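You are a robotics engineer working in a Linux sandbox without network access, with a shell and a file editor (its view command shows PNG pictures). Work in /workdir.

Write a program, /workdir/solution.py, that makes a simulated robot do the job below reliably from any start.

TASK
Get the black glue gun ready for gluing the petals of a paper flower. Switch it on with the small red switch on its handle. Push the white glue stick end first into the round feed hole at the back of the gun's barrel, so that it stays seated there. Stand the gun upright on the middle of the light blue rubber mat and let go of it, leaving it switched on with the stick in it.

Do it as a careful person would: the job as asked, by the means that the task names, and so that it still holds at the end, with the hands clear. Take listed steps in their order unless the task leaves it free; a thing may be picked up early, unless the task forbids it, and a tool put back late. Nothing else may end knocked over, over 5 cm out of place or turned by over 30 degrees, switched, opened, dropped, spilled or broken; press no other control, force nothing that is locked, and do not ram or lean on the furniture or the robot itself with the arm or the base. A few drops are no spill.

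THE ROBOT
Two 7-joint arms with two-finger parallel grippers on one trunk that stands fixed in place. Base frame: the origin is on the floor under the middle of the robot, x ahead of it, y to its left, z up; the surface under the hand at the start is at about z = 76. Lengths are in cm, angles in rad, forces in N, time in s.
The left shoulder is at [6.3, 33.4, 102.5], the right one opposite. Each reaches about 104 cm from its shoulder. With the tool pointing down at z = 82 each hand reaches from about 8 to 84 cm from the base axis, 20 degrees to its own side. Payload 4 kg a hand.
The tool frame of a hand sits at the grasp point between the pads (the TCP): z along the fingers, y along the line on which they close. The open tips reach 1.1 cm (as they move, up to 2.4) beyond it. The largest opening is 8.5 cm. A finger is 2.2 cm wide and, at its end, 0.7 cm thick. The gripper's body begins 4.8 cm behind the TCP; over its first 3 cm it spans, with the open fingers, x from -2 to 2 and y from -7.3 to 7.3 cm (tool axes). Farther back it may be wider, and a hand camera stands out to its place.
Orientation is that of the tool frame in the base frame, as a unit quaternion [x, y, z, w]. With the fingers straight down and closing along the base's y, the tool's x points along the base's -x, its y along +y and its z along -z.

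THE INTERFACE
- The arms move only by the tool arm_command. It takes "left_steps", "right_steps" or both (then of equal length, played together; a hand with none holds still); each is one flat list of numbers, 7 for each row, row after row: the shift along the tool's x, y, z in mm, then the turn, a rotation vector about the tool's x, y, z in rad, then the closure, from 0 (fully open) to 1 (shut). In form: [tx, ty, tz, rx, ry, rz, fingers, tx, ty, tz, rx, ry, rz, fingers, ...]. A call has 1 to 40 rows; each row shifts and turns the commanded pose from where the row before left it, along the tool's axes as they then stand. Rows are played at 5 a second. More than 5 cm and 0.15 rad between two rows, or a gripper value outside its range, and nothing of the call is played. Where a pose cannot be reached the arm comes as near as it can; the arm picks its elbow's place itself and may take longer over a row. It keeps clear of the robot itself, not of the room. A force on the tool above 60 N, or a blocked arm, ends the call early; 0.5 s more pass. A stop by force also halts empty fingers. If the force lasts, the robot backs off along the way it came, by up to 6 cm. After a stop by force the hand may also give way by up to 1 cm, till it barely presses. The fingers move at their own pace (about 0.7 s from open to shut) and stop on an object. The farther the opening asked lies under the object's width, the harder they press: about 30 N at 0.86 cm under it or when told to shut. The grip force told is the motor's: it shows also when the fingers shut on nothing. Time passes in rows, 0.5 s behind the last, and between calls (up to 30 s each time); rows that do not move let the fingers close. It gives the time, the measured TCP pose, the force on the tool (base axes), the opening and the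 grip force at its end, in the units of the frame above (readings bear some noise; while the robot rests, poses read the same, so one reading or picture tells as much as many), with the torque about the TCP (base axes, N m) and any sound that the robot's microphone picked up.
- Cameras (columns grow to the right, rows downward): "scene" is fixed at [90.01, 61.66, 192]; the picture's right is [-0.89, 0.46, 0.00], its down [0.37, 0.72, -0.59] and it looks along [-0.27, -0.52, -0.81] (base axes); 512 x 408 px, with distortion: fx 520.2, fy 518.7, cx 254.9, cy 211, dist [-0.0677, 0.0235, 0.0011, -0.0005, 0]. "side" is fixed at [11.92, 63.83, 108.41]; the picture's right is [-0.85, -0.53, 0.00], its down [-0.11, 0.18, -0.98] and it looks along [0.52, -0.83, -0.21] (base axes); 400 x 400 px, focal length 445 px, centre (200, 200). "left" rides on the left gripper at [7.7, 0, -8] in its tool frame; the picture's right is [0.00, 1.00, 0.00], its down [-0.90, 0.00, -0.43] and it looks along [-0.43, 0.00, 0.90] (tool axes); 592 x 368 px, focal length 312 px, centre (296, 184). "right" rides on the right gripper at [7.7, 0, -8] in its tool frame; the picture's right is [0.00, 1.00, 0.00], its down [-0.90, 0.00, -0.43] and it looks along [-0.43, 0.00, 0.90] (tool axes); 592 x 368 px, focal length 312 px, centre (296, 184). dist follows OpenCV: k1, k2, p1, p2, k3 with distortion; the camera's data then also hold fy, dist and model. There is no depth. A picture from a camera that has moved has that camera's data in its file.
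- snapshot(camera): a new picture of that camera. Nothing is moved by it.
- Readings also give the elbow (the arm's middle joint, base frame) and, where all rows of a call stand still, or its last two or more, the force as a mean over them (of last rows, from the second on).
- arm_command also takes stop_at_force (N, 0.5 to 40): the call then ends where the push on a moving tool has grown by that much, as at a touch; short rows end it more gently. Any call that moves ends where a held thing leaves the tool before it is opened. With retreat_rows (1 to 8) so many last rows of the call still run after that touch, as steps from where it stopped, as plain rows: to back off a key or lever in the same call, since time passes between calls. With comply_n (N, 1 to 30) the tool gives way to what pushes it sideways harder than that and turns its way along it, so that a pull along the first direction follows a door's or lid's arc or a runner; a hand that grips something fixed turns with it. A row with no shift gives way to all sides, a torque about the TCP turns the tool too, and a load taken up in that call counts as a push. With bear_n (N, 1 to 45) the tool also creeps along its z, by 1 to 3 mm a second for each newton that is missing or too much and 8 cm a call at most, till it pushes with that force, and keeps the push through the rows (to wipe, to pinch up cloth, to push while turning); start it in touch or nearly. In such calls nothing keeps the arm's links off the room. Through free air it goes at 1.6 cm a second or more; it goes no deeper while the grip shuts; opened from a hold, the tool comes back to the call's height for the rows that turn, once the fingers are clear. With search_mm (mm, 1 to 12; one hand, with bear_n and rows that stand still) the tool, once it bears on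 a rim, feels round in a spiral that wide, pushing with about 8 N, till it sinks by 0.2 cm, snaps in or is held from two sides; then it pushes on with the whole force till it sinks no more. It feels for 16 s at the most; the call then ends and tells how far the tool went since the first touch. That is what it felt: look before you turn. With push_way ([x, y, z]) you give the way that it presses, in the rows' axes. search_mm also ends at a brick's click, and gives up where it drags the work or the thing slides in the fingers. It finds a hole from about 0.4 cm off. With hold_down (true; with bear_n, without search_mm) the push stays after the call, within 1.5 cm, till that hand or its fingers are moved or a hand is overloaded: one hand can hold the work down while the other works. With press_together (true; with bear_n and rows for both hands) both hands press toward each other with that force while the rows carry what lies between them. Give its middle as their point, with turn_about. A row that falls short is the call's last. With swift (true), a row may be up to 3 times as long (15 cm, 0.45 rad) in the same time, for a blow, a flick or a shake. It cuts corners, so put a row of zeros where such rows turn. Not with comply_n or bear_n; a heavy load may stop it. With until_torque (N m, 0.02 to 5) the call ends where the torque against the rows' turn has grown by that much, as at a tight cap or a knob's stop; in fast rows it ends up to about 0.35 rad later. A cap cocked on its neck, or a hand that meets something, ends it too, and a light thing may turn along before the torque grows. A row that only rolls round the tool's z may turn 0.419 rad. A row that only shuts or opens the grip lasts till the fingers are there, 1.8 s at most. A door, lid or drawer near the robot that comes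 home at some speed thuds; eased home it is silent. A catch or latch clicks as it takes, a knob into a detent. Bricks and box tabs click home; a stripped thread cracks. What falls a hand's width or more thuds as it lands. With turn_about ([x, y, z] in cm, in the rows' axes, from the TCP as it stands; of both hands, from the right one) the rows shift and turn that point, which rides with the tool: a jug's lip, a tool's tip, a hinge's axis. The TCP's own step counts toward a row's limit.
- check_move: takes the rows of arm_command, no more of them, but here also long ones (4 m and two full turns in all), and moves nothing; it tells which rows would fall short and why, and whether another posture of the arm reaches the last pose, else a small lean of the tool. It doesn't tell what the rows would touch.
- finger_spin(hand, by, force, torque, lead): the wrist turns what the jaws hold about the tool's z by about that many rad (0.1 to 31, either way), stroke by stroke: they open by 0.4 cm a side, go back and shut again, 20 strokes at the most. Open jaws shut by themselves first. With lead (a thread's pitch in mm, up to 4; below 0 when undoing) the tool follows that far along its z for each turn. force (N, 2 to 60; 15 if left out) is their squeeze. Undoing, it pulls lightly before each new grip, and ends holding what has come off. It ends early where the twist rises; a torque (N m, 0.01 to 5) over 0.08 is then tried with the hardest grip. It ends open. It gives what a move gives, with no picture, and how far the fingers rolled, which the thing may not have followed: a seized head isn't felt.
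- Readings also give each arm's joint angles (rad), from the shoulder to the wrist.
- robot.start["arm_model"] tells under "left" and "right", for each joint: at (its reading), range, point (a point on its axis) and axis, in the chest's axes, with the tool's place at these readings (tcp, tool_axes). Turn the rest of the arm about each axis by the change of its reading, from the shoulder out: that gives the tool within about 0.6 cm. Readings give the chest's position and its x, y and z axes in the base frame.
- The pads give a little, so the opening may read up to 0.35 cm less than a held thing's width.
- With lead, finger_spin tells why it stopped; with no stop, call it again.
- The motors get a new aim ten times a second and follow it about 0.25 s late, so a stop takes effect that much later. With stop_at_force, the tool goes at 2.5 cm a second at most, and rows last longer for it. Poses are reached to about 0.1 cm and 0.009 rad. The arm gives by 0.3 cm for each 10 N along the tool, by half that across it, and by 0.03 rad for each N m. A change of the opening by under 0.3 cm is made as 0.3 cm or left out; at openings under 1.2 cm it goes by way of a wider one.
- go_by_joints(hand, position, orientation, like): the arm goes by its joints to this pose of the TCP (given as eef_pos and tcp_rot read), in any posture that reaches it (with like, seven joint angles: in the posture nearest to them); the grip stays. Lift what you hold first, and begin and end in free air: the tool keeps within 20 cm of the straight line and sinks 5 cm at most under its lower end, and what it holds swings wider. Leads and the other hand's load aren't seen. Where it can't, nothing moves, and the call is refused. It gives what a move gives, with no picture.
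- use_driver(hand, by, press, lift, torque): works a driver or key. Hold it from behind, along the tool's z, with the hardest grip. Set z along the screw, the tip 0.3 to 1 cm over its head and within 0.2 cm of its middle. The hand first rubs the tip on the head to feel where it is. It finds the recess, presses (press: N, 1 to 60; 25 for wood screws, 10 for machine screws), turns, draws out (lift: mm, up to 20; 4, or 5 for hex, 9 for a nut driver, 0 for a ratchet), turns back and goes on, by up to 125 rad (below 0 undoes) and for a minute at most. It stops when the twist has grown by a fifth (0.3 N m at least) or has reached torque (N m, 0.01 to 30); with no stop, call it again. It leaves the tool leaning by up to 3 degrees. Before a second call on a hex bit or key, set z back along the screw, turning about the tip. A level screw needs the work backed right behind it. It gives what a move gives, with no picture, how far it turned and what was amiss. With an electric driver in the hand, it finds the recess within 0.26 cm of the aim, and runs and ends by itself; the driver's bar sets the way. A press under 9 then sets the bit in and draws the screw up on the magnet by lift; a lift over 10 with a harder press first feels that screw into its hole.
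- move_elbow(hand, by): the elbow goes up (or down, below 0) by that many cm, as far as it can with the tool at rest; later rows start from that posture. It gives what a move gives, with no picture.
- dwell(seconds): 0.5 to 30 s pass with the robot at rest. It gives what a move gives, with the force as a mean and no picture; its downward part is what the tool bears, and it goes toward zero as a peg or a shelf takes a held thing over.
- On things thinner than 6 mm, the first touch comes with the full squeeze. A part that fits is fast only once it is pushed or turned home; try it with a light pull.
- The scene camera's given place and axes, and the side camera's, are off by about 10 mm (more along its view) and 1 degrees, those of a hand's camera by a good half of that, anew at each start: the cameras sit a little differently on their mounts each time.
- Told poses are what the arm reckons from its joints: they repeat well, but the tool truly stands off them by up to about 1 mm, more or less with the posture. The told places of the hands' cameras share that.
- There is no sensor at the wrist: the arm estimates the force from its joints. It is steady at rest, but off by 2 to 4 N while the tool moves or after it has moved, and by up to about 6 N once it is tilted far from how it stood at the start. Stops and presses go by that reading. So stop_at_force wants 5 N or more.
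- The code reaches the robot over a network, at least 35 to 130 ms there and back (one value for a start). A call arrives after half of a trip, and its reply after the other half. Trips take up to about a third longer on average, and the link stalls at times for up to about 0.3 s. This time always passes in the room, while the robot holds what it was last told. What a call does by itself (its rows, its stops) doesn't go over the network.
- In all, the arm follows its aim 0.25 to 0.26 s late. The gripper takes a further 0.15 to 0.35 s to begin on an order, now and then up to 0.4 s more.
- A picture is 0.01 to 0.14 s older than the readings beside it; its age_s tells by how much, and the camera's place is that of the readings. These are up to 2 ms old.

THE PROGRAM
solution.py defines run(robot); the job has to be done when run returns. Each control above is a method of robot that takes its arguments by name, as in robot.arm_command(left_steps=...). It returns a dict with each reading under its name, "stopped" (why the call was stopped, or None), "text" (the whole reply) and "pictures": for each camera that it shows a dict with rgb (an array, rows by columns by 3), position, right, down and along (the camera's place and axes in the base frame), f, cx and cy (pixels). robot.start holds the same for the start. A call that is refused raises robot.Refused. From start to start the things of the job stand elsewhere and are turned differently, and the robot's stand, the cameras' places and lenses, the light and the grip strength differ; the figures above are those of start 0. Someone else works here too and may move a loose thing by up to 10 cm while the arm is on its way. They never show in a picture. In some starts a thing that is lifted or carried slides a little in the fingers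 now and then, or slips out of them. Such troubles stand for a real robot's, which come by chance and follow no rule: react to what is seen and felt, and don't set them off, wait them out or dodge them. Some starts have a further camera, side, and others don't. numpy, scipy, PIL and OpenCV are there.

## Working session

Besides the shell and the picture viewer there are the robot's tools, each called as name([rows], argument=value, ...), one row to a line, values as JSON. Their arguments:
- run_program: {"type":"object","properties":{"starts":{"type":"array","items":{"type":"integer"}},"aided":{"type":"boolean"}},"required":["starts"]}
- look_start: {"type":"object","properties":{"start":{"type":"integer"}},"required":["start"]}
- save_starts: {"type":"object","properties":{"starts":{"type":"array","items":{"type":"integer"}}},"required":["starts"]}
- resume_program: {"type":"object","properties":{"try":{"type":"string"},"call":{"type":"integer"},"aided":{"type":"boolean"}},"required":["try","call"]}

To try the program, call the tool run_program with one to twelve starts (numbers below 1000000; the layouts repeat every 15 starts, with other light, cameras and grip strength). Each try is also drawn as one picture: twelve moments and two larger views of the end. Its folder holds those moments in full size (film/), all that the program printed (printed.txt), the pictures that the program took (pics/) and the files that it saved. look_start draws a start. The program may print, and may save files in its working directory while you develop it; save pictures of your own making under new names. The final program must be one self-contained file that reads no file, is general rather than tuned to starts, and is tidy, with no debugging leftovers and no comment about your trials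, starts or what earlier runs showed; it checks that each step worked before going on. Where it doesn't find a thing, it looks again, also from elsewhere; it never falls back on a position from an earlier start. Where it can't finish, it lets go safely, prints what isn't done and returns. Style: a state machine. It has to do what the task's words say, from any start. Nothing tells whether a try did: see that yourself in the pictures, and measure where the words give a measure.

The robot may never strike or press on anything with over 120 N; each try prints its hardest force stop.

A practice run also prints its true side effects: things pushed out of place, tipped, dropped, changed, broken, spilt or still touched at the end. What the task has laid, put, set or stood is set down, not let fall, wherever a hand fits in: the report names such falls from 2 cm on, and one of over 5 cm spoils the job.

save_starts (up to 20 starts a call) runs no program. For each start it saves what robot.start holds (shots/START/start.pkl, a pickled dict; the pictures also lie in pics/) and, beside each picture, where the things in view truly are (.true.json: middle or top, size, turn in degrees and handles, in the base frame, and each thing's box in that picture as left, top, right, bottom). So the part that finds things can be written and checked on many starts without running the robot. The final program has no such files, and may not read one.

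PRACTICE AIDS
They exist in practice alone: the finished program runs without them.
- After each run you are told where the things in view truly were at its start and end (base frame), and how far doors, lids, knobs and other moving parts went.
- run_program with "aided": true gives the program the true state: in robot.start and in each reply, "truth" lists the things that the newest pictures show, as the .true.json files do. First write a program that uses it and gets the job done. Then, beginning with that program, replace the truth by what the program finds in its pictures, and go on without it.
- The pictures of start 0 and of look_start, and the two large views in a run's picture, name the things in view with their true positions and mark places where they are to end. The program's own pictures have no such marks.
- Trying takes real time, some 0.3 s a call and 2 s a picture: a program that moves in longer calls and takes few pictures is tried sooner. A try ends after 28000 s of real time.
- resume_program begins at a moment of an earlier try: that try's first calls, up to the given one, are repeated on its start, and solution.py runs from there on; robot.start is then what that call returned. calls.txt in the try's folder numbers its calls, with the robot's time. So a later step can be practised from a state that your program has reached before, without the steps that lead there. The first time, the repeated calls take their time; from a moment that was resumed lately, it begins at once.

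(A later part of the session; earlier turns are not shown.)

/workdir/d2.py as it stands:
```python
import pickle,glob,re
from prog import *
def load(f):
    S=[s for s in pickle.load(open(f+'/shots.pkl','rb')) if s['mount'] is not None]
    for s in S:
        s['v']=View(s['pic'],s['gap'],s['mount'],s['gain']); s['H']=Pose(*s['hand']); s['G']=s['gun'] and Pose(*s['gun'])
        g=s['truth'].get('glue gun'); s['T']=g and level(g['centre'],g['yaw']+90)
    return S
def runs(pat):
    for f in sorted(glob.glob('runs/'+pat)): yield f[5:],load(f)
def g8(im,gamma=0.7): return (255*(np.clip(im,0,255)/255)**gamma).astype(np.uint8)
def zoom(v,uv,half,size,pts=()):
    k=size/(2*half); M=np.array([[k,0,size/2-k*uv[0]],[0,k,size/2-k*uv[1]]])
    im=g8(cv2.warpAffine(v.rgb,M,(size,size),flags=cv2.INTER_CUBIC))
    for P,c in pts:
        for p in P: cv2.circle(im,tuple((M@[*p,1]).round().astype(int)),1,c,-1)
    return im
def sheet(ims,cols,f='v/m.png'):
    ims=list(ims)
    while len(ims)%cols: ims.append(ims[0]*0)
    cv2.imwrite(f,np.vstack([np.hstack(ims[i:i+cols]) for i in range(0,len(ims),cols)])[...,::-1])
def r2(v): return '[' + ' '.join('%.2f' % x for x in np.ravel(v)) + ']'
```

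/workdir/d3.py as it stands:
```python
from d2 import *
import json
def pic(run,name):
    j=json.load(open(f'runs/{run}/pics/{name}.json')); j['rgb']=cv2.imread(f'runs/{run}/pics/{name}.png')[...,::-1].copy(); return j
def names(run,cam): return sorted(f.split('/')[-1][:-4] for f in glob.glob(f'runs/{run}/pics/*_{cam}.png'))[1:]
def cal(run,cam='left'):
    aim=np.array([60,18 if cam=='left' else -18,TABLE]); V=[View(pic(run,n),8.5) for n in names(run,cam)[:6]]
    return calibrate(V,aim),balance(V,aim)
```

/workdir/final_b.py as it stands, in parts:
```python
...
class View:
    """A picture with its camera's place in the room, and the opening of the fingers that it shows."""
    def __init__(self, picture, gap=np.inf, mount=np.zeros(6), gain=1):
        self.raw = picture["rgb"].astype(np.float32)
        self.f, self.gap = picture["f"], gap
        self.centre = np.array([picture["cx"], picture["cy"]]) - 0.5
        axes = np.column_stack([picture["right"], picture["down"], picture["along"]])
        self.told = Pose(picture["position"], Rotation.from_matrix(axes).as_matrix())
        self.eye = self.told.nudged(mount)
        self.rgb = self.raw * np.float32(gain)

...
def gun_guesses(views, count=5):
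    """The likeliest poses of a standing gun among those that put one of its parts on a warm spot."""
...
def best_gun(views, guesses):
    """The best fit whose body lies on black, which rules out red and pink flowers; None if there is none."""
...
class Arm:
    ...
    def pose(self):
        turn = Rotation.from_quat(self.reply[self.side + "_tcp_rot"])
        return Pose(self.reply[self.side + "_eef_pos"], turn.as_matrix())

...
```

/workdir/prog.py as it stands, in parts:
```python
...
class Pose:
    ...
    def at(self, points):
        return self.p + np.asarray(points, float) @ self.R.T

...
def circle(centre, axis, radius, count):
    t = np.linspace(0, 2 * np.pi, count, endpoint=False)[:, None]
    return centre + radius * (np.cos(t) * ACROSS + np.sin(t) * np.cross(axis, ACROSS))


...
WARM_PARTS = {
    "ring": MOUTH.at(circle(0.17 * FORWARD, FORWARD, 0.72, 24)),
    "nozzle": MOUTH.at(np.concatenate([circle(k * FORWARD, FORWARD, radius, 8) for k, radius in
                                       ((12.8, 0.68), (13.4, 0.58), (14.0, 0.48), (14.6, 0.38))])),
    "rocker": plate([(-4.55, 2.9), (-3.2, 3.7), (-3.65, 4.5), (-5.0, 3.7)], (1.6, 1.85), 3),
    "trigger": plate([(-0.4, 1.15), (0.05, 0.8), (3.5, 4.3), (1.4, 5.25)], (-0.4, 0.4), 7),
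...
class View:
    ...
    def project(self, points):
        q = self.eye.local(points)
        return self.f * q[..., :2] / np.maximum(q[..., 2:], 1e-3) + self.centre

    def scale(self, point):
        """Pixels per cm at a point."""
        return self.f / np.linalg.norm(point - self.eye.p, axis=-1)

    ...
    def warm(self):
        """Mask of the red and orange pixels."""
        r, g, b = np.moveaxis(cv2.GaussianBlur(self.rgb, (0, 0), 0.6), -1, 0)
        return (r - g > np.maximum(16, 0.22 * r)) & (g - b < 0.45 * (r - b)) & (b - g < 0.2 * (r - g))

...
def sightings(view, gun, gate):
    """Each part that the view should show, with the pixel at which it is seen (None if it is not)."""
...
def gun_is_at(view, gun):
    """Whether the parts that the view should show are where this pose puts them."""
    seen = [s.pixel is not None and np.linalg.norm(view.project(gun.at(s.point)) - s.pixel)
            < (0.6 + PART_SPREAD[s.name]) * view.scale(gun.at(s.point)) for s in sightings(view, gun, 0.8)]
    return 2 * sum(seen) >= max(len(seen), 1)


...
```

View /workdir/v/m.png

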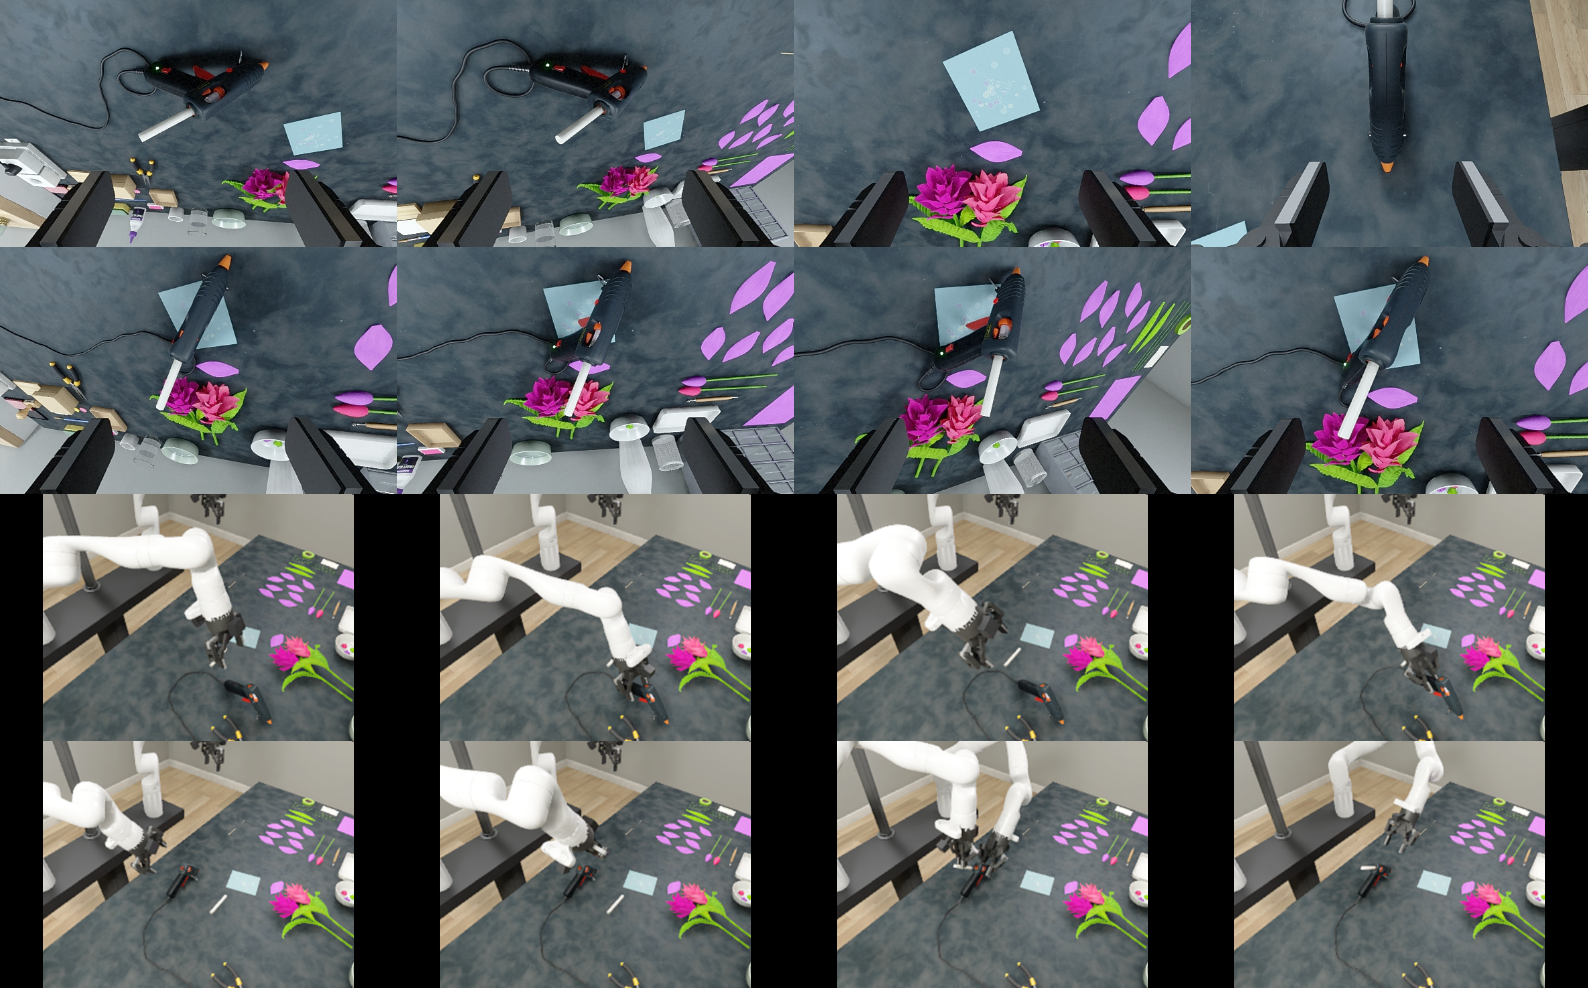

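run_program(starts=[304,308,312,418,433,448,527,613,729,1004,2051,7777])

```text
start 304: the program ran to its end; ended at 328 s after 159 calls; force stops 0; side effects: none; picture: runs/031_start304/film.png
truly, at the start (base frame, cm): glue gun switch middle [60.0, -11.9, 79.7], turned to -12.0 degrees (shut -12.0, open 12.0); hot glue stick middle [60.0, 2.0, 76.5], turned 0.0 degrees; glue gun's feed hole top [66.8, -12.5, 84.8], turned -82.0 degrees; glue gun middle [64.2, -12.9, 82.1], turned -82.0 degrees; silicone drip mat middle [61.2, 17.2, 76.1], turned -29.0 degrees; glue gun trigger middle [66.0, -12.7, 79.5], turned to -0.0 degrees (shut 0.0, open 18.0); glue gun cord middle [60.1, -36.0, 76.8]
truly, at the end (base frame, cm): glue gun switch middle [60.0, 12.9, 79.8], turned to 12.0 degrees (shut -12.0, open 12.0); hot glue stick middle [61.2, 15.9, 88.1], turned 5.0 degrees; glue gun's feed hole top [60.8, 19.7, 84.8], turned 7.0 degrees; glue gun middle [61.1, 17.2, 82.1], turned 7.0 degrees; silicone drip mat middle [61.2, 17.2, 76.1], turned -30.0 degrees; bamboo skewer middle [40.0, 50.0, 76.1], turned -90.0 degrees; crepe petal middle [56.7, 48.2, 76.1], its own corners [[54.1, 47.1, 76.2], [58.1, 46.1, 76.2], [58.7, 49.7, 76.2], [54.6, 50.2, 76.1]], 100% lying open; wire stand middle [60.3, 24.1, 76.6], turned to 1.7 degrees (shut 0.0, open 95.0); glue gun trigger middle [60.9, 18.9, 79.5], turned to -0.0 degrees (shut 0.0, open 18.0); glue gun cord middle [67.7, -30.3, 76.8]; crepe petal middle [67.9, 47.8, 76.2], its own corners [[66.0, 45.7, 76.2], [70.0, 46.5, 76.1], [69.1, 49.9, 76.1], [65.2, 48.7, 76.2]], 100% lying open
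truly, parts that move: glue gun switch turns from -12 (shut) to 12 (open) degrees: -12 at the start, -12 to 12 on the way, 12 at the end; glue gun trigger turns from 0 (shut) to 18 (open) degrees: -0 at the start, -0 to -0 on the way, -0 at the end; wire stand turns from 0 (shut) to 95 (open) degrees: 0.8 at the start, 0.3 to 1.7 on the way, 1.7 at the end; pliers handle turns from 0 (shut) to 24 (open) degrees: 12 at the start, 7.5 to 12 on the way, 7.5 at the end
The glue gun is on, loaded and standing on its mat.

start 308: the program ran to its end; ended at 387 s after 187 calls; force stops 0; side effects: none; picture: runs/031_start308/film.png
truly, at the start (base frame, cm): glue gun switch middle [77.6, -13.7, 79.7], turned to -12.0 degrees (shut -12.0, open 12.0); hot glue stick middle [55.0, -3.0, 76.5], turned 0.0 degrees; glue gun's feed hole top [71.0, -12.3, 84.8], turned 91.0 degrees; glue gun middle [73.6, -12.2, 82.1], turned 91.0 degrees; silicone drip mat middle [55.8, 18.4, 76.1], turned -57.0 degrees; crepe petal middle [68.7, 18.6, 76.1], its own corners [[67.4, 21.1, 76.2], [66.8, 17.1, 76.2], [70.3, 16.7, 76.2], [70.5, 20.8, 76.2]], 100% lying open; magenta paper flower middle [85.6, 7.6, 79.3], turned -90.0 degrees; pink paper flower middle [87.5, 13.9, 79.2], turned -90.0 degrees; crepe petal middle [51.7, 43.2, 76.1], its own corners [[49.1, 42.1, 76.2], [53.1, 41.1, 76.2], [53.7, 44.7, 76.2], [49.6, 45.2, 76.1]], 100% lying open; glue gun trigger middle [71.8, -12.2, 79.5], turned to -0.0 degrees (shut 0.0, open 18.0); glue gun cord middle [65.7, -35.4, 76.8]
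truly, at the end (base frame, cm): glue gun switch middle [52.9, 14.7, 79.8], turned to 12.0 degrees (shut -12.0, open 12.0); hot glue stick middle [54.8, 17.1, 88.3], turned -14.0 degrees; glue gun's feed hole top [55.9, 20.8, 85.0], turned -15.0 degrees; glue gun middle [55.4, 18.2, 82.3], turned -15.0 degrees; silicone drip mat middle [55.8, 18.4, 76.1], turned -57.0 degrees; bamboo skewer middle [35.0, 45.0, 76.1], turned -90.0 degrees; crepe petal middle [51.7, 43.2, 76.1], its own corners [[49.1, 42.1, 76.2], [53.1, 41.1, 76.2], [53.7, 44.7, 76.2], [49.6, 45.2, 76.1]], 100% lying open; crepe petal middle [52.8, 49.2, 76.2], its own corners [[50.8, 47.2, 76.2], [54.8, 47.8, 76.1], [54.1, 51.2, 76.1], [50.2, 50.3, 76.2]], 100% lying open; glue gun cord middle [50.7, -26.1, 76.8]; crepe petal middle [50.4, 56.2, 76.1], its own corners [[49.1, 53.7, 76.2], [52.7, 55.4, 76.2], [51.0, 58.6, 76.2], [47.6, 56.5, 76.2]], 100% lying open; glue gun trigger middle [56.0, 19.8, 79.7], turned to -0.0 degrees (shut 0.0, open 18.0); wire stand middle [57.5, 24.6, 76.7], turned to 9.3 degrees (shut 0.0, open 95.0); crepe petal middle [62.9, 42.8, 76.2], its own corners [[61.0, 40.7, 76.2], [65.0, 41.5, 76.1], [64.1, 44.9, 76.1], [60.2, 43.7, 76.2]], 100% lying open; crepe petal middle [64.2, 49.4, 76.1], its own corners [[61.5, 48.6, 76.2], [65.3, 47.2, 76.2], [66.4, 50.6, 76.2], [62.4, 51.6, 76.2]], 100% lying open; crepe petal middle [54.2, 62.7, 76.1], its own corners [[51.7, 61.4, 76.2], [55.7, 60.8, 76.2], [56.1, 64.3, 76.2], [52.0, 64.5, 76.1]], 100% lying open; crepe petal middle [61.3, 55.6, 76.1], its own corners [[59.1, 53.8, 76.2], [63.1, 54.0, 76.2], [62.8, 57.5, 76.2], [58.8, 57.0, 76.1]], 100% lying open
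truly, parts that move: glue gun switch turns from -12 (shut) to 12 (open) degrees: -12 at the start, -12 to 12 on the way, 12 at the end; glue gun trigger turns from 0 (shut) to 18 (open) degrees: -0 at the start, -0 to -0 on the way, -0 at the end; wire stand turns from 0 (shut) to 95 (open) degrees: 0.9 at the start, 0.6 to 9.3 on the way, 9.3 at the end; pliers handle turns from 0 (shut) to 24 (open) degrees: 12 at the start, 12 to 12 on the way, 12 at the end
place: the gun has slid in the fingers
The glue gun is on, loaded and standing on its mat.

start 312: the program ran to its end; ended at 391 s after 184 calls; force stops 0; side effects: none; picture: runs/031_start312/film.png
truly, at the start (base frame, cm): hot glue stick middle [70.0, -8.0, 76.5], turned 0.0 degrees; glue gun's feed hole top [82.3, -18.8, 84.8], turned -77.0 degrees; glue gun middle [79.8, -19.3, 82.1], turned -77.0 degrees; silicone drip mat middle [67.6, 20.7, 76.1], turned 157.0 degrees; bamboo skewer middle [50.0, 40.0, 76.1], turned -90.0 degrees; glue gun cord middle [71.7, -45.8, 76.8]
truly, at the end (base frame, cm): glue gun switch middle [66.4, 15.9, 79.7], turned to 12.0 degrees (shut -12.0, open 12.0); hot glue stick middle [66.7, 18.7, 88.1], turned -13.0 degrees; glue gun's feed hole top [66.3, 22.6, 84.9], turned 13.0 degrees; glue gun middle [67.0, 20.1, 82.2], turned 13.0 degrees; silicone drip mat middle [67.6, 20.7, 76.1], turned 157.0 degrees; bamboo skewer middle [50.0, 40.0, 76.1], turned -90.0 degrees; crepe petal middle [66.7, 38.2, 76.1], its own corners [[64.1, 37.0, 76.2], [68.1, 36.1, 76.2], [68.7, 39.7, 76.2], [64.6, 40.2, 76.1]], 100% lying open; crepe petal middle [65.4, 51.2, 76.1], its own corners [[64.1, 48.7, 76.2], [67.7, 50.4, 76.2], [66.0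, 53.6, 76.2], [62.6, 51.5, 76.2]], 100% lying open; crepe petal middle [67.8, 44.2, 76.2], its own corners [[65.8, 42.2, 76.2], [69.8, 42.8, 76.1], [69.1, 46.2, 76.1], [65.2, 45.3, 76.2]], 100% lying open; wire stand middle [65.7, 27.1, 76.7], turned to 0.2 degrees (shut 0.0, open 95.0); glue gun trigger middle [66.7, 21.9, 79.6], turned to -0.0 degrees (shut 0.0, open 18.0)
truly, parts that move: glue gun switch turns from -12 (shut) to 12 (open) degrees: -12 at the start, -12 to 12 on the way, 12 at the end; glue gun trigger turns from 0 (shut) to 18 (open) degrees: -0 at the start, -0 to -0 on the way, -0 at the end; pliers handle turns from 0 (shut) to 24 (open) degrees: 12 at the start, 12 to 12 on the way, 12 at the end; wire stand turns from 0 (shut) to 95 (open) degrees: 0.8 at the start, 0 to 1.2 on the way, 0.2 at the end
place: the gun has slid in the fingers
The glue gun is on, loaded and standing on its mat.

start 418: the program ran to its end; ended at 298 s after 156 calls; force stops 0; side effects: none; picture: runs/031_start418/film.png
truly, at the start (base frame, cm): hot glue stick middle [70.0, 2.0, 76.5], turned 0.0 degrees; glue gun's feed hole top [72.5, -11.6, 84.8], turned 111.0 degrees; glue gun middle [74.8, -10.7, 82.1], turned 111.0 degrees; silicone drip mat middle [72.3, 23.3, 76.1], turned 112.0 degrees; wire stand middle [68.3, -13.2, 76.6], turned to 0.7 degrees (shut 0.0, open 95.0); glue gun trigger middle [73.2, -11.3, 79.5], turned to -0.0 degrees (shut 0.0, open 18.0)
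truly, at the end (base frame, cm): glue gun switch middle [75.0, 19.7, 79.8], turned to 12.0 degrees (shut -12.0, open 12.0); hot glue stick middle [73.1, 22.4, 88.1], turned 68.0 degrees; glue gun's feed hole top [69.5, 23.8, 84.8], turned 68.0 degrees; glue gun middle [71.9, 22.8, 82.1], turned 68.0 degrees; silicone drip mat middle [72.3, 23.3, 76.1], turned 112.0 degrees; bamboo skewer middle [50.0, 50.0, 76.1], turned -90.0 degrees; crepe petal middle [66.7, 48.2, 76.1], its own corners [[64.1, 47.0, 76.2], [68.1, 46.1, 76.2], [68.7, 49.7, 76.2], [64.6, 50.2, 76.1]], 100% lying open; wire stand middle [65.5, 25.4, 76.6], turned to 2.9 degrees (shut 0.0, open 95.0)
truly, parts that move: wire stand turns from 0 (shut) to 95 (open) degrees: 0.7 at the start, 0.3 to 2.9 on the way, 2.9 at the end; glue gun trigger turns from 0 (shut) to 18 (open) degrees: -0 at the start, -0 to -0 on the way, -0 at the end; pliers handle turns from 0 (shut) to 24 (open) degrees: 12 at the start, 12 to 12 on the way, 12 at the end; glue gun switch turns from -12 (shut) to 12 (open) degrees: -12 at the start, -12 to 12 on the way, 12 at the end
The glue gun is on, loaded and standing on its mat.

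start 433: the program ran to its end; ended at 313 s after 168 calls; force stops 0; side effects: none; picture: runs/031_start433/film.png
truly, at the start (base frame, cm): glue gun switch middle [79.2, -10.8, 79.7], turned to -12.0 degrees (shut -12.0, open 12.0); hot glue stick middle [70.0, 2.0, 76.5], turned 0.0 degrees; glue gun's feed hole top [72.5, -11.6, 84.8], turned 111.0 degrees; glue gun middle [74.8, -10.7, 82.1], turned 111.0 degrees; silicone drip mat middle [72.3, 23.3, 76.1], turned 112.0 degrees
truly, at the end (base frame, cm): glue gun switch middle [75.1, 19.3, 79.8], turned to 12.0 degrees (shut -12.0, open 12.0); hot glue stick middle [73.3, 22.2, 88.1], turned 93.0 degrees; glue gun's feed hole top [69.7, 23.5, 84.8], turned 66.0 degrees; glue gun middle [72.0, 22.5, 82.1], turned 66.0 degrees; silicone drip mat middle [72.3, 23.3, 76.1], turned 112.0 degrees; bamboo skewer middle [50.0, 50.0, 76.1], turned -90.0 degrees; crepe petal middle [66.7, 48.2, 76.1], its own corners [[64.1, 47.0, 76.2], [68.1, 46.1, 76.2], [68.7, 49.7, 76.2], [64.6, 50.2, 76.1]], 100% lying open; wire stand middle [65.7, 25.3, 76.6], turned to 0.2 degrees (shut 0.0, open 95.0)
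truly, parts that move: glue gun switch turns from -12 (shut) to 12 (open) degrees: -12 at the start, -12 to 12 on the way, 12 at the end; glue gun trigger turns from 0 (shut) to 18 (open) degrees: -0 at the start, -0 to -0 on the way, -0 at the end; wire stand turns from 0 (shut) to 95 (open) degrees: 0.7 at the start, 0 to 0.7 on the way, 0.2 at the end; pliers handle turns from 0 (shut) to 24 (open) degrees: 12 at the start, 12 to 12 on the way, 12 at the end
The glue gun is on, loaded and standing on its mat.

start 448: the program ran to its end; ended at 298 s after 162 calls; force stops 0; side effects: none; picture: runs/031_start448/film.png
truly, at the start (base frame, cm): glue gun switch middle [79.2, -10.7, 79.7], turned to -12.0 degrees (shut -12.0, open 12.0); hot glue stick middle [70.0, 2.0, 76.5], turned 0.0 degrees; glue gun's feed hole top [72.5, -11.6, 84.8], turned 111.0 degrees; glue gun middle [74.8, -10.7, 82.1], turned 111.0 degrees; silicone drip mat middle [72.3, 23.3, 76.1], turned 112.0 degrees; wire stand middle [68.3, -13.2, 76.6], turned to 0.7 degrees (shut 0.0, open 95.0); glue gun trigger middle [73.2, -11.3, 79.5], turned to -0.0 degrees (shut 0.0, open 18.0)
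truly, at the end (base frame, cm): glue gun switch middle [75.9, 20.2, 79.8], turned to 12.0 degrees (shut -12.0, open 12.0); hot glue stick middle [74.1, 23.3, 88.1], turned 74.0 degrees; glue gun's feed hole top [70.3, 24.2, 84.9], turned 71.0 degrees; glue gun middle [72.6, 23.2, 82.2], turned 71.0 degrees; silicone drip mat middle [72.3, 23.3, 76.1], turned 112.0 degrees; bamboo skewer middle [50.0, 50.0, 76.1], turned -90.0 degrees; crepe petal middle [66.7, 48.2, 76.1], its own corners [[64.1, 47.1, 76.2], [68.1, 46.1, 76.2], [68.7, 49.7, 76.2], [64.6, 50.2, 76.1]], 100% lying open; wire stand middle [65.9, 25.3, 76.7], turned to 0.5 degrees (shut 0.0, open 95.0)
truly, parts that move: glue gun switch turns from -12 (shut) to 12 (open) degrees: -12 at the start, -12 to 12 on the way, 12 at the end; wire stand turns from 0 (shut) to 95 (open) degrees: 0.7 at the start, 0.5 to 1.8 on the way, 0.5 at the end; glue gun trigger turns from 0 (shut) to 18 (open) degrees: -0 at the start, -0 to -0 on the way, -0 at the end; pliers handle turns from 0 (shut) to 24 (open) degrees: 12 at the start, 12 to 12 on the way, 12 at the end
The glue gun is on, loaded and standing on its mat.

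start 527: the program ran to its end; ended at 314 s after 162 calls; force stops 0; side effects: none; picture: runs/031_start527/film.png
truly, at the start (base frame, cm): glue gun switch middle [73.3, -9.3, 79.7], turned to -12.0 degrees (shut -12.0, open 12.0); hot glue stick middle [75.0, 2.0, 76.5], turned 0.0 degrees; glue gun's feed hole top [80.1, -9.8, 84.8], turned -80.0 degrees; glue gun middle [77.5, -10.2, 82.1], turned -80.0 degrees; silicone drip mat middle [71.5, 15.1, 76.1], turned 100.0 degrees
truly, at the end (base frame, cm): glue gun switch middle [74.6, 11.8, 79.8], turned to 12.0 degrees (shut -12.0, open 12.0); hot glue stick middle [73.4, 15.2, 88.1], turned 63.0 degrees; glue gun's feed hole top [69.8, 16.8, 84.9], turned 59.0 degrees; glue gun middle [72.0, 15.4, 82.2], turned 59.0 degrees; silicone drip mat middle [71.5, 15.1, 76.1], turned 100.0 degrees
truly, parts that move: glue gun switch turns from -12 (shut) to 12 (open) degrees: -12 at the start, -12 to 12 on the way, 12 at the end; glue gun trigger turns from 0 (shut) to 18 (open) degrees: -0 at the start, -0 to -0 on the way, -0 at the end; wire stand turns from 0 (shut) to 95 (open) degrees: 0.8 at the start, -0 to 0.8 on the way, 0.1 at the end; pliers handle turns from 0 (shut) to 24 (open) degrees: 12 at the start, 12 to 12 on the way, 12 at the end
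The glue gun is on, loaded and standing on its mat.

start 613: the program ran to its end; ended at 387 s after 196 calls; force stops 0; side effects: none; picture: runs/031_start613/film.png
truly, at the start (base frame, cm): glue gun switch middle [79.2, -10.8, 79.7], turned to -12.0 degrees (shut -12.0, open 12.0); hot glue stick middle [70.0, 2.0, 76.5], turned 0.0 degrees; glue gun's feed hole top [72.5, -11.6, 84.8], turned 111.0 degrees; glue gun middle [74.8, -10.7, 82.1], turned 111.0 degrees; silicone drip mat middle [72.3, 23.3, 76.1], turned 112.0 degrees
truly, at the end (base frame, cm): glue gun switch middle [75.3, 19.5, 79.8], turned to 12.0 degrees (shut -12.0, open 12.0); hot glue stick middle [73.3, 22.1, 88.1], turned 68.0 degrees; glue gun's feed hole top [69.8, 23.5, 84.9], turned 67.0 degrees; glue gun middle [72.2, 22.5, 82.1], turned 67.0 degrees; silicone drip mat middle [72.4, 23.2, 76.1], turned 112.0 degrees; bamboo skewer middle [50.0, 50.0, 76.1], turned -90.0 degrees; crepe petal middle [66.7, 48.2, 76.1], its own corners [[64.1, 47.0, 76.2], [68.1, 46.1, 76.2], [68.7, 49.7, 76.2], [64.6, 50.2, 76.1]], 100% lying open; wire stand middle [65.8, 25.2, 76.6], turned to 3.9 degrees (shut 0.0, open 95.0)
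truly, parts that move: glue gun switch turns from -12 (shut) to 12 (open) degrees: -12 at the start, -12 to 12 on the way, 12 at the end; glue gun trigger turns from 0 (shut) to 18 (open) degrees: -0 at the start, -0 to -0 on the way, -0 at the end; wire stand turns from 0 (shut) to 95 (open) degrees: 0.7 at the start, 0.5 to 3.9 on the way, 3.9 at the end; pliers handle turns from 0 (shut) to 24 (open) degrees: 12 at the start, 12 to 12 on the way, 12 at the end
hold: the gun is no longer where it was
The glue gun is on, loaded and standing on its mat.

start 729: the program ran to its end; ended at 370 s after 209 calls; force stops 0; side effects: none; picture: runs/031_start729/film.png
truly, at the start (base frame, cm): hot glue stick middle [70.0, 2.0, 76.5], turned 0.0 degrees; glue gun's feed hole top [76.7, -2.9, 84.8], turned -170.0 degrees; glue gun middle [76.2, -0.4, 82.1], turned -170.0 degrees; silicone drip mat middle [73.3, 18.3, 76.1], turned 156.0 degrees; bamboo skewer middle [50.0, 50.0, 76.1], turned -90.0 degrees
truly, at the end (base frame, cm): glue gun switch middle [71.8, 13.9, 79.8], turned to 12.0 degrees (shut -12.0, open 12.0); hot glue stick middle [72.7, 16.9, 88.1], turned 5.0 degrees; glue gun's feed hole top [72.4, 20.7, 84.8], turned 8.0 degrees; glue gun middle [72.8, 18.2, 82.1], turned 8.0 degrees; silicone drip mat middle [73.3, 18.3, 76.1], turned 156.0 degrees; bamboo skewer middle [50.0, 50.0, 76.1], turned -90.0 degrees; crepe petal middle [66.7, 48.2, 76.1], its own corners [[64.1, 47.0, 76.2], [68.1, 46.1, 76.2], [68.7, 49.7, 76.2], [64.6, 50.2, 76.1]], 100% lying open
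truly, parts that move: glue gun trigger turns from 0 (shut) to 18 (open) degrees: -0 at the start, -0 to -0 on the way, -0 at the end; wire stand turns from 0 (shut) to 95 (open) degrees: 0.6 at the start, 0 to 1 on the way, 0.5 at the end; pliers handle turns from 0 (shut) to 24 (open) degrees: 12 at the start, 6.5 to 12 on the way, 6.5 at the end; glue gun switch turns from -12 (shut) to 12 (open) degrees: -12 at the start, -12 to 12 on the way, 12 at the end
The glue gun is on, loaded and standing on its mat.

start 1004: the program ran to its end; ended at 325 s after 163 calls; force stops 0; side effects: none; picture: runs/031_start1004/film.png
truly, at the start (base frame, cm): glue gun switch middle [83.5, -19.8, 79.7], turned to -12.0 degrees (shut -12.0, open 12.0); hot glue stick middle [75.0, -3.0, 76.5], turned 0.0 degrees; glue gun's feed hole top [76.8, -18.7, 84.8], turned 95.0 degrees; glue gun middle [79.3, -18.5, 82.1], turned 95.0 degrees; silicone drip mat middle [68.2, 23.3, 76.1], turned -1.0 degrees; bamboo skewer middle [55.0, 45.0, 76.1], turned -90.0 degrees
truly, at the end (base frame, cm): glue gun switch middle [69.4, 18.6, 79.8], turned to 12.0 degrees (shut -12.0, open 12.0); hot glue stick middle [68.4, 21.5, 88.2], turned 62.0 degrees; glue gun's feed hole top [66.4, 24.7, 85.0], turned 38.0 degrees; glue gun middle [68.0, 22.8, 82.2], turned 38.0 degrees; silicone drip mat middle [68.2, 23.3, 76.1], turned -1.0 degrees; bamboo skewer middle [55.0, 45.0, 76.1], turned -90.0 degrees; wire stand middle [64.1, 28.5, 76.7], turned to 1.1 degrees (shut 0.0, open 95.0); glue gun trigger middle [67.1, 24.2, 79.7], turned to -0.0 degrees (shut 0.0, open 18.0)
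truly, parts that move: glue gun switch turns from -12 (shut) to 12 (open) degrees: -12 at the start, -12 to 12 on the way, 12 at the end; wire stand turns from 0 (shut) to 95 (open) degrees: 0.7 at the start, 0.6 to 2.5 on the way, 1.1 at the end; glue gun trigger turns from 0 (shut) to 18 (open) degrees: -0 at the start, -0 to -0 on the way, -0 at the end; pliers handle turns from 0 (shut) to 24 (open) degrees: 12 at the start, 12 to 12 on the way, 12 at the end
The glue gun is on, loaded and standing on its mat.

start 2051: the program ran to its end; ended at 348 s after 165 calls; force stops 0; side effects: none; picture: runs/031_start2051/film.png
truly, at the start (base frame, cm): glue gun switch middle [86.5, -0.6, 79.7], turned to -12.0 degrees (shut -12.0, open 12.0); hot glue stick middle [70.0, 2.0, 76.5], turned 0.0 degrees; glue gun's feed hole top [93.1, -1.9, 84.8], turned -88.0 degrees; glue gun middle [90.5, -2.0, 82.1], turned -88.0 degrees; silicone drip mat middle [73.0, 23.1, 76.1], turned -114.0 degrees; bamboo skewer middle [50.0, 50.0, 76.1], turned -90.0 degrees; crepe petal middle [66.7, 48.2, 76.1], its own corners [[64.1, 47.0, 76.2], [68.1, 46.1, 76.2], [68.7, 49.7, 76.2], [64.6, 50.2, 76.1]], 100% lying open
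truly, at the end (base frame, cm): glue gun switch middle [73.5, 18.6, 79.8], turned to 12.0 degrees (shut -12.0, open 12.0); hot glue stick middle [74.4, 22.1, 88.1], turned 53.0 degrees; glue gun's feed hole top [72.3, 25.4, 84.9], turned 26.0 degrees; glue gun middle [73.3, 23.0, 82.2], turned 26.0 degrees; silicone drip mat middle [73.0, 23.1, 76.1], turned -114.0 degrees; bamboo skewer middle [50.0, 50.0, 76.1], turned -90.0 degrees; crepe petal middle [66.7, 48.2, 76.1], its own corners [[64.1, 47.0, 76.2], [68.1, 46.1, 76.2], [68.7, 49.7, 76.2], [64.6, 50.2, 76.1]], 100% lying open
truly, parts that move: glue gun switch turns from -12 (shut) to 12 (open) degrees: -12 at the start, -12 to 12 on the way, 12 at the end; glue gun trigger turns from 0 (shut) to 18 (open) degrees: -0 at the start, -0 to -0 on the way, -0 at the end; pliers handle turns from 0 (shut) to 24 (open) degrees: 12 at the start, 12 to 12 on the way, 12 at the end; wire stand turns from 0 (shut) to 95 (open) degrees: 0.8 at the start, 0.2 to 0.8 on the way, 0.3 at the end
The glue gun is on, loaded and standing on its mat.

start 7777: the program ran to its end; ended at 335 s after 164 calls; force stops 0; side effects: none; picture: runs/031_start7777/film.png
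truly, at the start (base frame, cm): glue gun switch middle [80.8, -10.1, 79.7], turned to -12.0 degrees (shut -12.0, open 12.0); hot glue stick middle [75.0, -3.0, 76.5], turned 0.0 degrees; glue gun's feed hole top [84.2, -4.3, 84.8], turned -17.0 degrees; glue gun middle [83.5, -6.8, 82.1], turned -17.0 degrees; silicone drip mat middle [71.0, 21.2, 76.1], turned -111.0 degrees
truly, at the end (base frame, cm): glue gun switch middle [71.9, 16.7, 79.8], turned to 12.0 degrees (shut -12.0, open 12.0); hot glue stick middle [72.6, 20.2, 88.1], turned 34.0 degrees; glue gun's feed hole top [70.2, 23.3, 84.9], turned 30.0 degrees; glue gun middle [71.4, 21.1, 82.2], turned 30.0 degrees; silicone drip mat middle [71.0, 21.2, 76.1], turned -111.0 degrees; bamboo skewer middle [55.0, 45.0, 76.1], turned -90.0 degrees; wire stand middle [67.7, 27.0, 76.7], turned to 1.5 degrees (shut 0.0, open 95.0)
truly, parts that move: glue gun switch turns from -12 (shut) to 12 (open) degrees: -12 at the start, -12 to 12 on the way, 12 at the end; wire stand turns from 0 (shut) to 95 (open) degrees: 0.7 at the start, 0.7 to 2.3 on the way, 1.5 at the end; glue gun trigger turns from 0 (shut) to 18 (open) degrees: -0 at the start, -0 to -0 on the way, -0 at the end; pliers handle turns from 0 (shut) to 24 (open) degrees: 12 at the start, 12 to 12 on the way, 12 at the end
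The glue gun is on, loaded and standing on its mat.
```

```bash
cd /workdir
cmp solution.py final_b.py && echo same; cat > t15.py <<'E'
from d3 import *
ims=[]
for f in sorted(glob.glob('runs/03[01]*')):
    run=f[5:]; N=names(run,'left'); p=pic(run,N[-2]); im=g8(p['rgb'])[0:300,146:446].copy()
    cv2.putText(im,run[9:],(4,18),0,0.6,(255,255,0),2); ims.append(cv2.resize(im,(250,250)))
    feeds=0
sheet(ims,6,'v/ends.png')
run='031_start613'; N=sorted(names(run,'left')[6:]+names(run,'right')[6:]); print(N)
C={c:cal(run,c) for c in('left','right')}
for g in [N[i:i+3] for i in range(len(N)-2)]:
    cam=g[0].split('_')[1]; P=[pic(run,n) for n in g]
    if all(n.endswith(cam) for n in g) and all(p['position'][2]>96 for p in P) and int(g[2][:3])-int(g[0][:3])<7:
        V=[View(p,8.5,*C[cam]) for p in P]; fit=best_gun(V,gun_guesses(V,3)); print(g[0],fit and (r2(fit.pose.p),round(fit.pose.heading,1),fit[1:]))
E
python3 t15.py
```

```text
same
['042_right', '047_right', '052_right', '054_right', '057_right', '059_right', '065_left', '087_right', '089_right', '091_right', '095_right', '103_right', '105_right', '107_right', '109_right', '116_right', '122_right', '125_left', '141_right', '143_right', '147_right', '152_right', '154_right', '157_right', '163_right', '166_left', '172_right', '174_right', '176_right', '184_right', '195_left', '199_left', '202_left', '204_left', '207_left', '224_left', '226_left', '228_left', '230_left']
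052_right ('[74.71 -11.11 76.06]', np.float64(-159.8), (7, 0, 4))
054_right ('[74.68 -11.00 76.00]', np.float64(-159.1), (7, 0, 4))
087_right ('[54.06 -0.78 76.10]', np.float64(92.3), (13, 0, 5))
089_right ('[54.08 -0.80 76.13]', np.float64(92.2), (10, 1, 5))
103_right ('[53.93 -0.89 76.26]', np.float64(92.0), (12, 1, 5))
105_right ('[54.00 -0.90 76.25]', np.float64(92.1), (9, 0, 5))
141_right ('[54.17 -0.60 76.11]', np.float64(92.2), (13, 0, 5))
172_right ('[54.29 -0.05 76.16]', np.float64(90.7), (6, 0, 2))
199_left ('[54.12 -0.29 76.10]', np.float64(92.4), (9, 1, 5))
202_left ('[54.30 -0.20 75.93]', np.float64(92.4), (6, 1, 5))
224_left ('[72.08 22.59 75.96]', np.float64(158.2), (9, 1, 4))
226_left ('[71.99 22.56 76.07]', np.float64(158.1), (10, 2, 5))
```

View /workdir/v/ends.png

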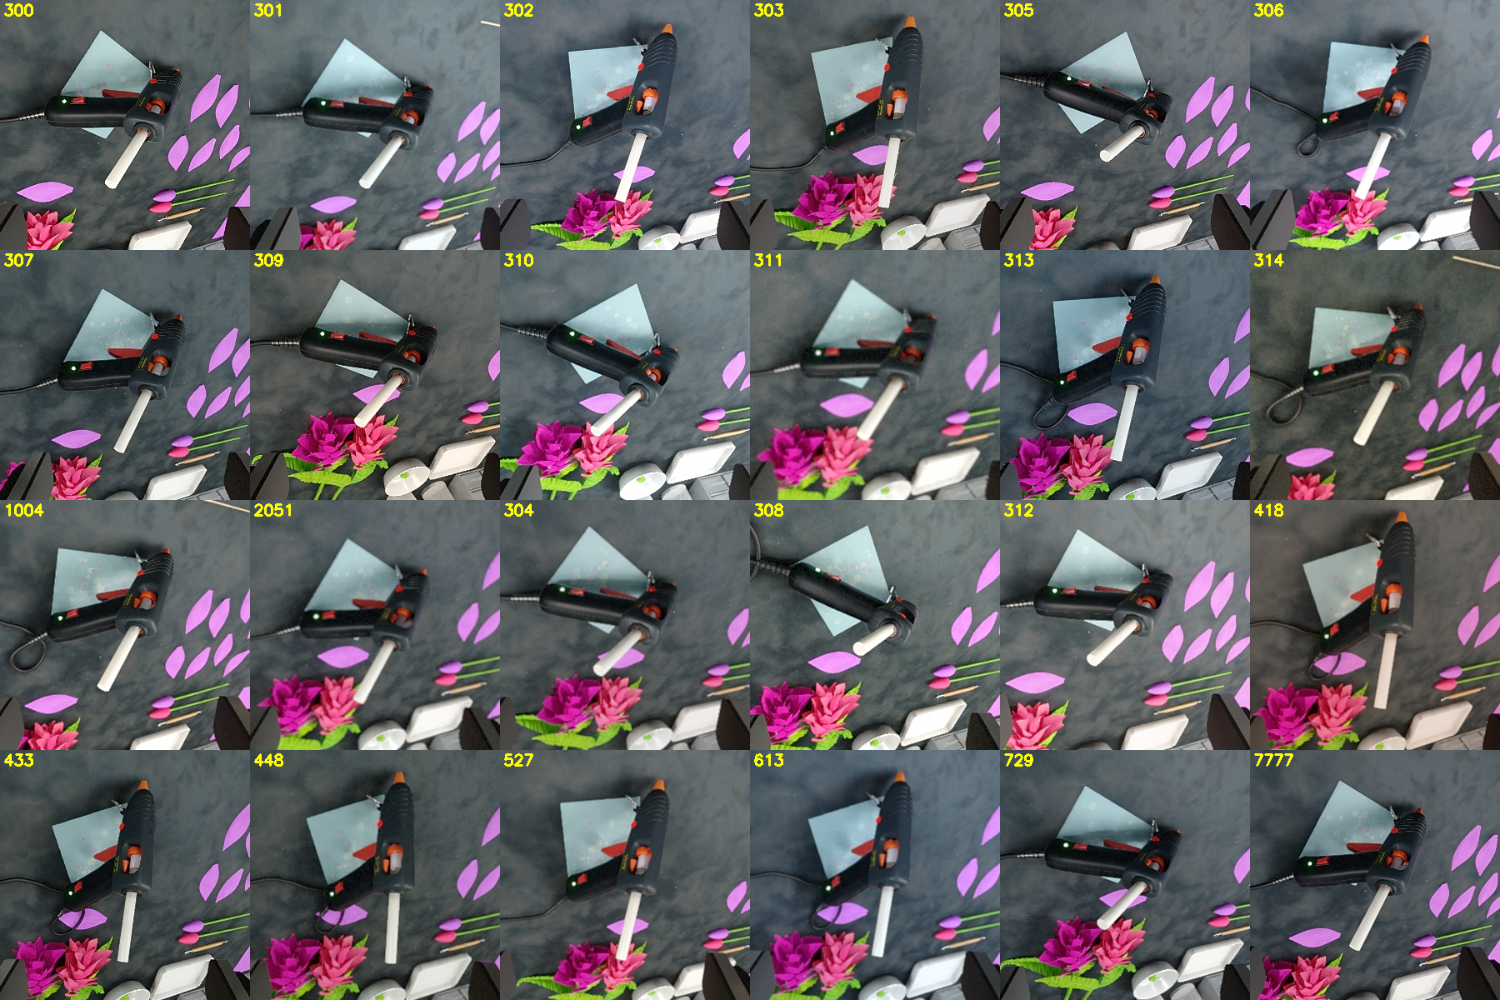

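```bash
cd /workdir && cat > t16.py <<'E'
from d3 import *
run='031_start613'; C={c:cal(run,c) for c in('left','right')}; print(r2(C['left'][0]),r2(C['right'][0]))
ims=[]
for grp,n in ((('103','105','107'),'125'),(('141','143','147'),'166')):
    V=[View(pic(run,k+'_right'),8.5,*C['right']) for k in grp]; gun=best_gun(V,gun_guesses(V,3)).pose
    v=View(pic(run,n+'_left'),6.5,*C['left'])
    print(n,gun_is_at(v,gun),[(s.name,s.pixel is not None and round(float(np.linalg.norm(v.project(gun.at(s.point))-s.pixel)/v.scale(gun.at(s.point))),2)) for s in sightings(v,gun,0.8)])
    im=g8(v.rgb).copy(); im[v.warm()]=(255,255,0)
    for P in WARM_PARTS.values():
        for p in v.project(gun.at(P)): cv2.circle(im,tuple(p.round().astype(int)),1,(0,255,0),-1)
    ims.append(im)
sheet(ims,2)
E
python3 t16.py
```

```text
[0.29 0.15 -0.18 -0.00 -0.01 -0.00] [0.12 -0.23 -1.33 -0.00 -0.02 0.01]
125 False [('nozzle', 0.77)]
166 True [('nozzle', 0.41)]
```

```bash
cd /workdir && cmp solution.py final_b.py && echo identical && wc -l solution.py && python3 -m py_compile solution.py && echo compiles && grep -nE "open\(|pickle|truth|imwrite|\.save\(|np\.load" solution.py; head -30 solution.py
```

```text
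identical
1243 solution.py
compiles
"""Get a glue gun ready: switch it on, push the glue stick in and stand it on its mat.

The gun is first carried to a free spot that both hands reach. There the right hand pinches
the switch and feeds the stick in while the left hand holds the barrel. Everything is found
with the hand cameras, and the gun is inspected after each step to decide on the next one.
Lengths are in cm and forces in N.
"""
from collections import Counter, namedtuple
from enum import Enum, auto
from functools import partial
from itertools import product

import cv2
import numpy as np
from scipy.optimize import least_squares
from scipy.spatial.transform import Rotation

FORWARD, ACROSS, UP = np.eye(3)
TABLE = 76.0


class Setback(Exception):
    """A step did not go as planned."""


# ---------------------------------------------------------------- geometry

def unit(v):
    v = np.asarray(v, float)
    return v / np.linalg.norm(v, axis=-1, keepdims=True)
```

View /workdir/v/ends.png

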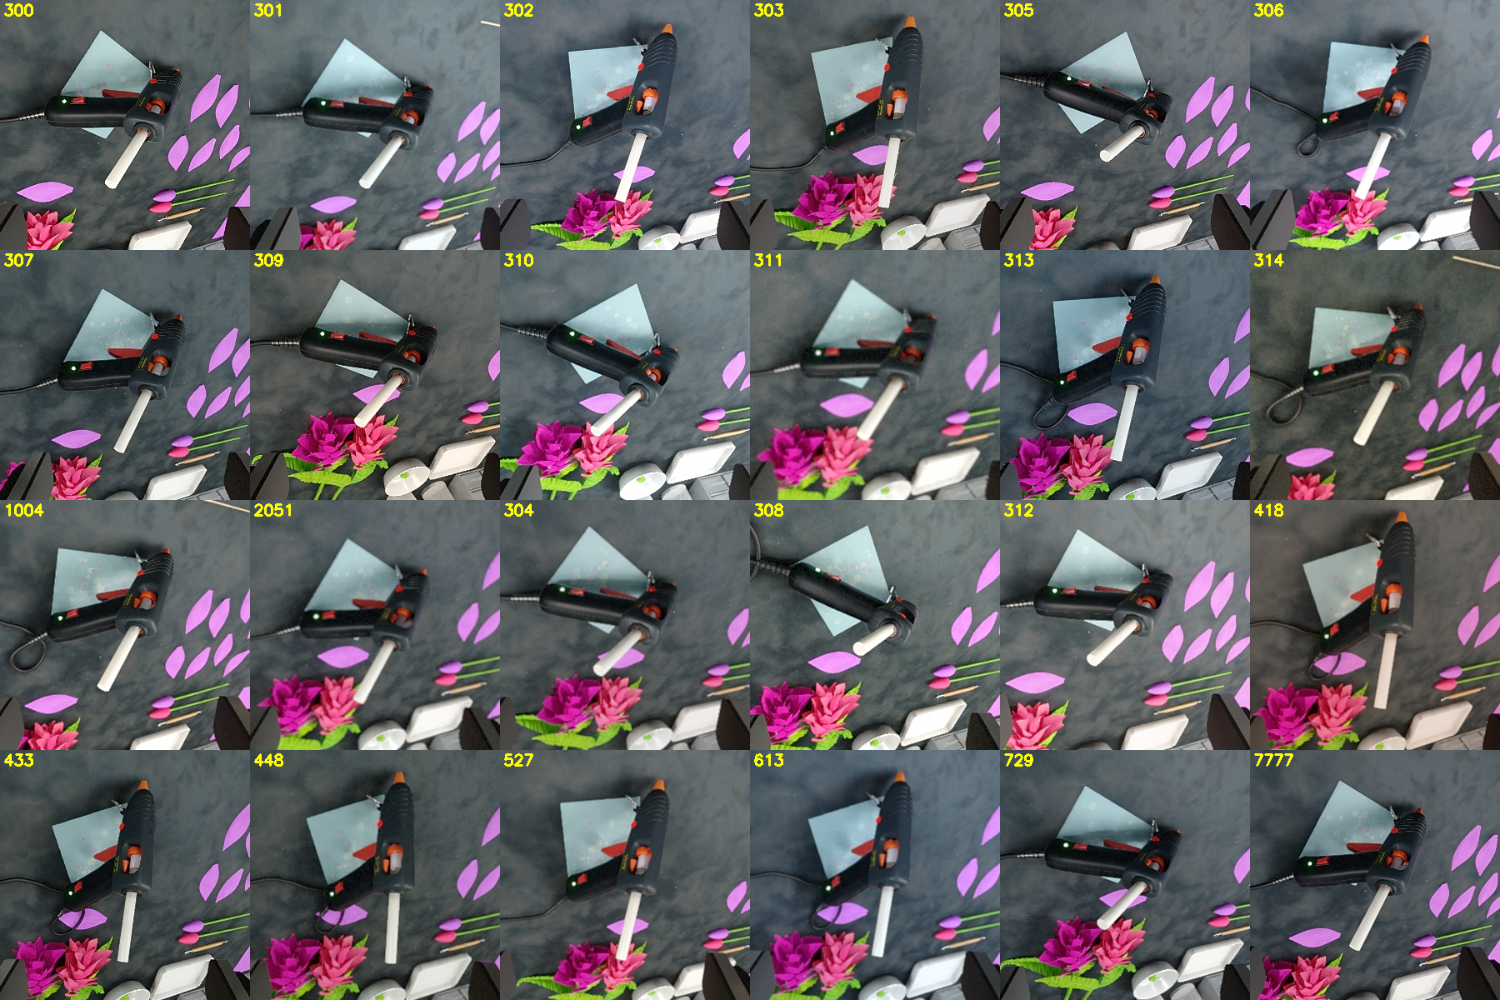

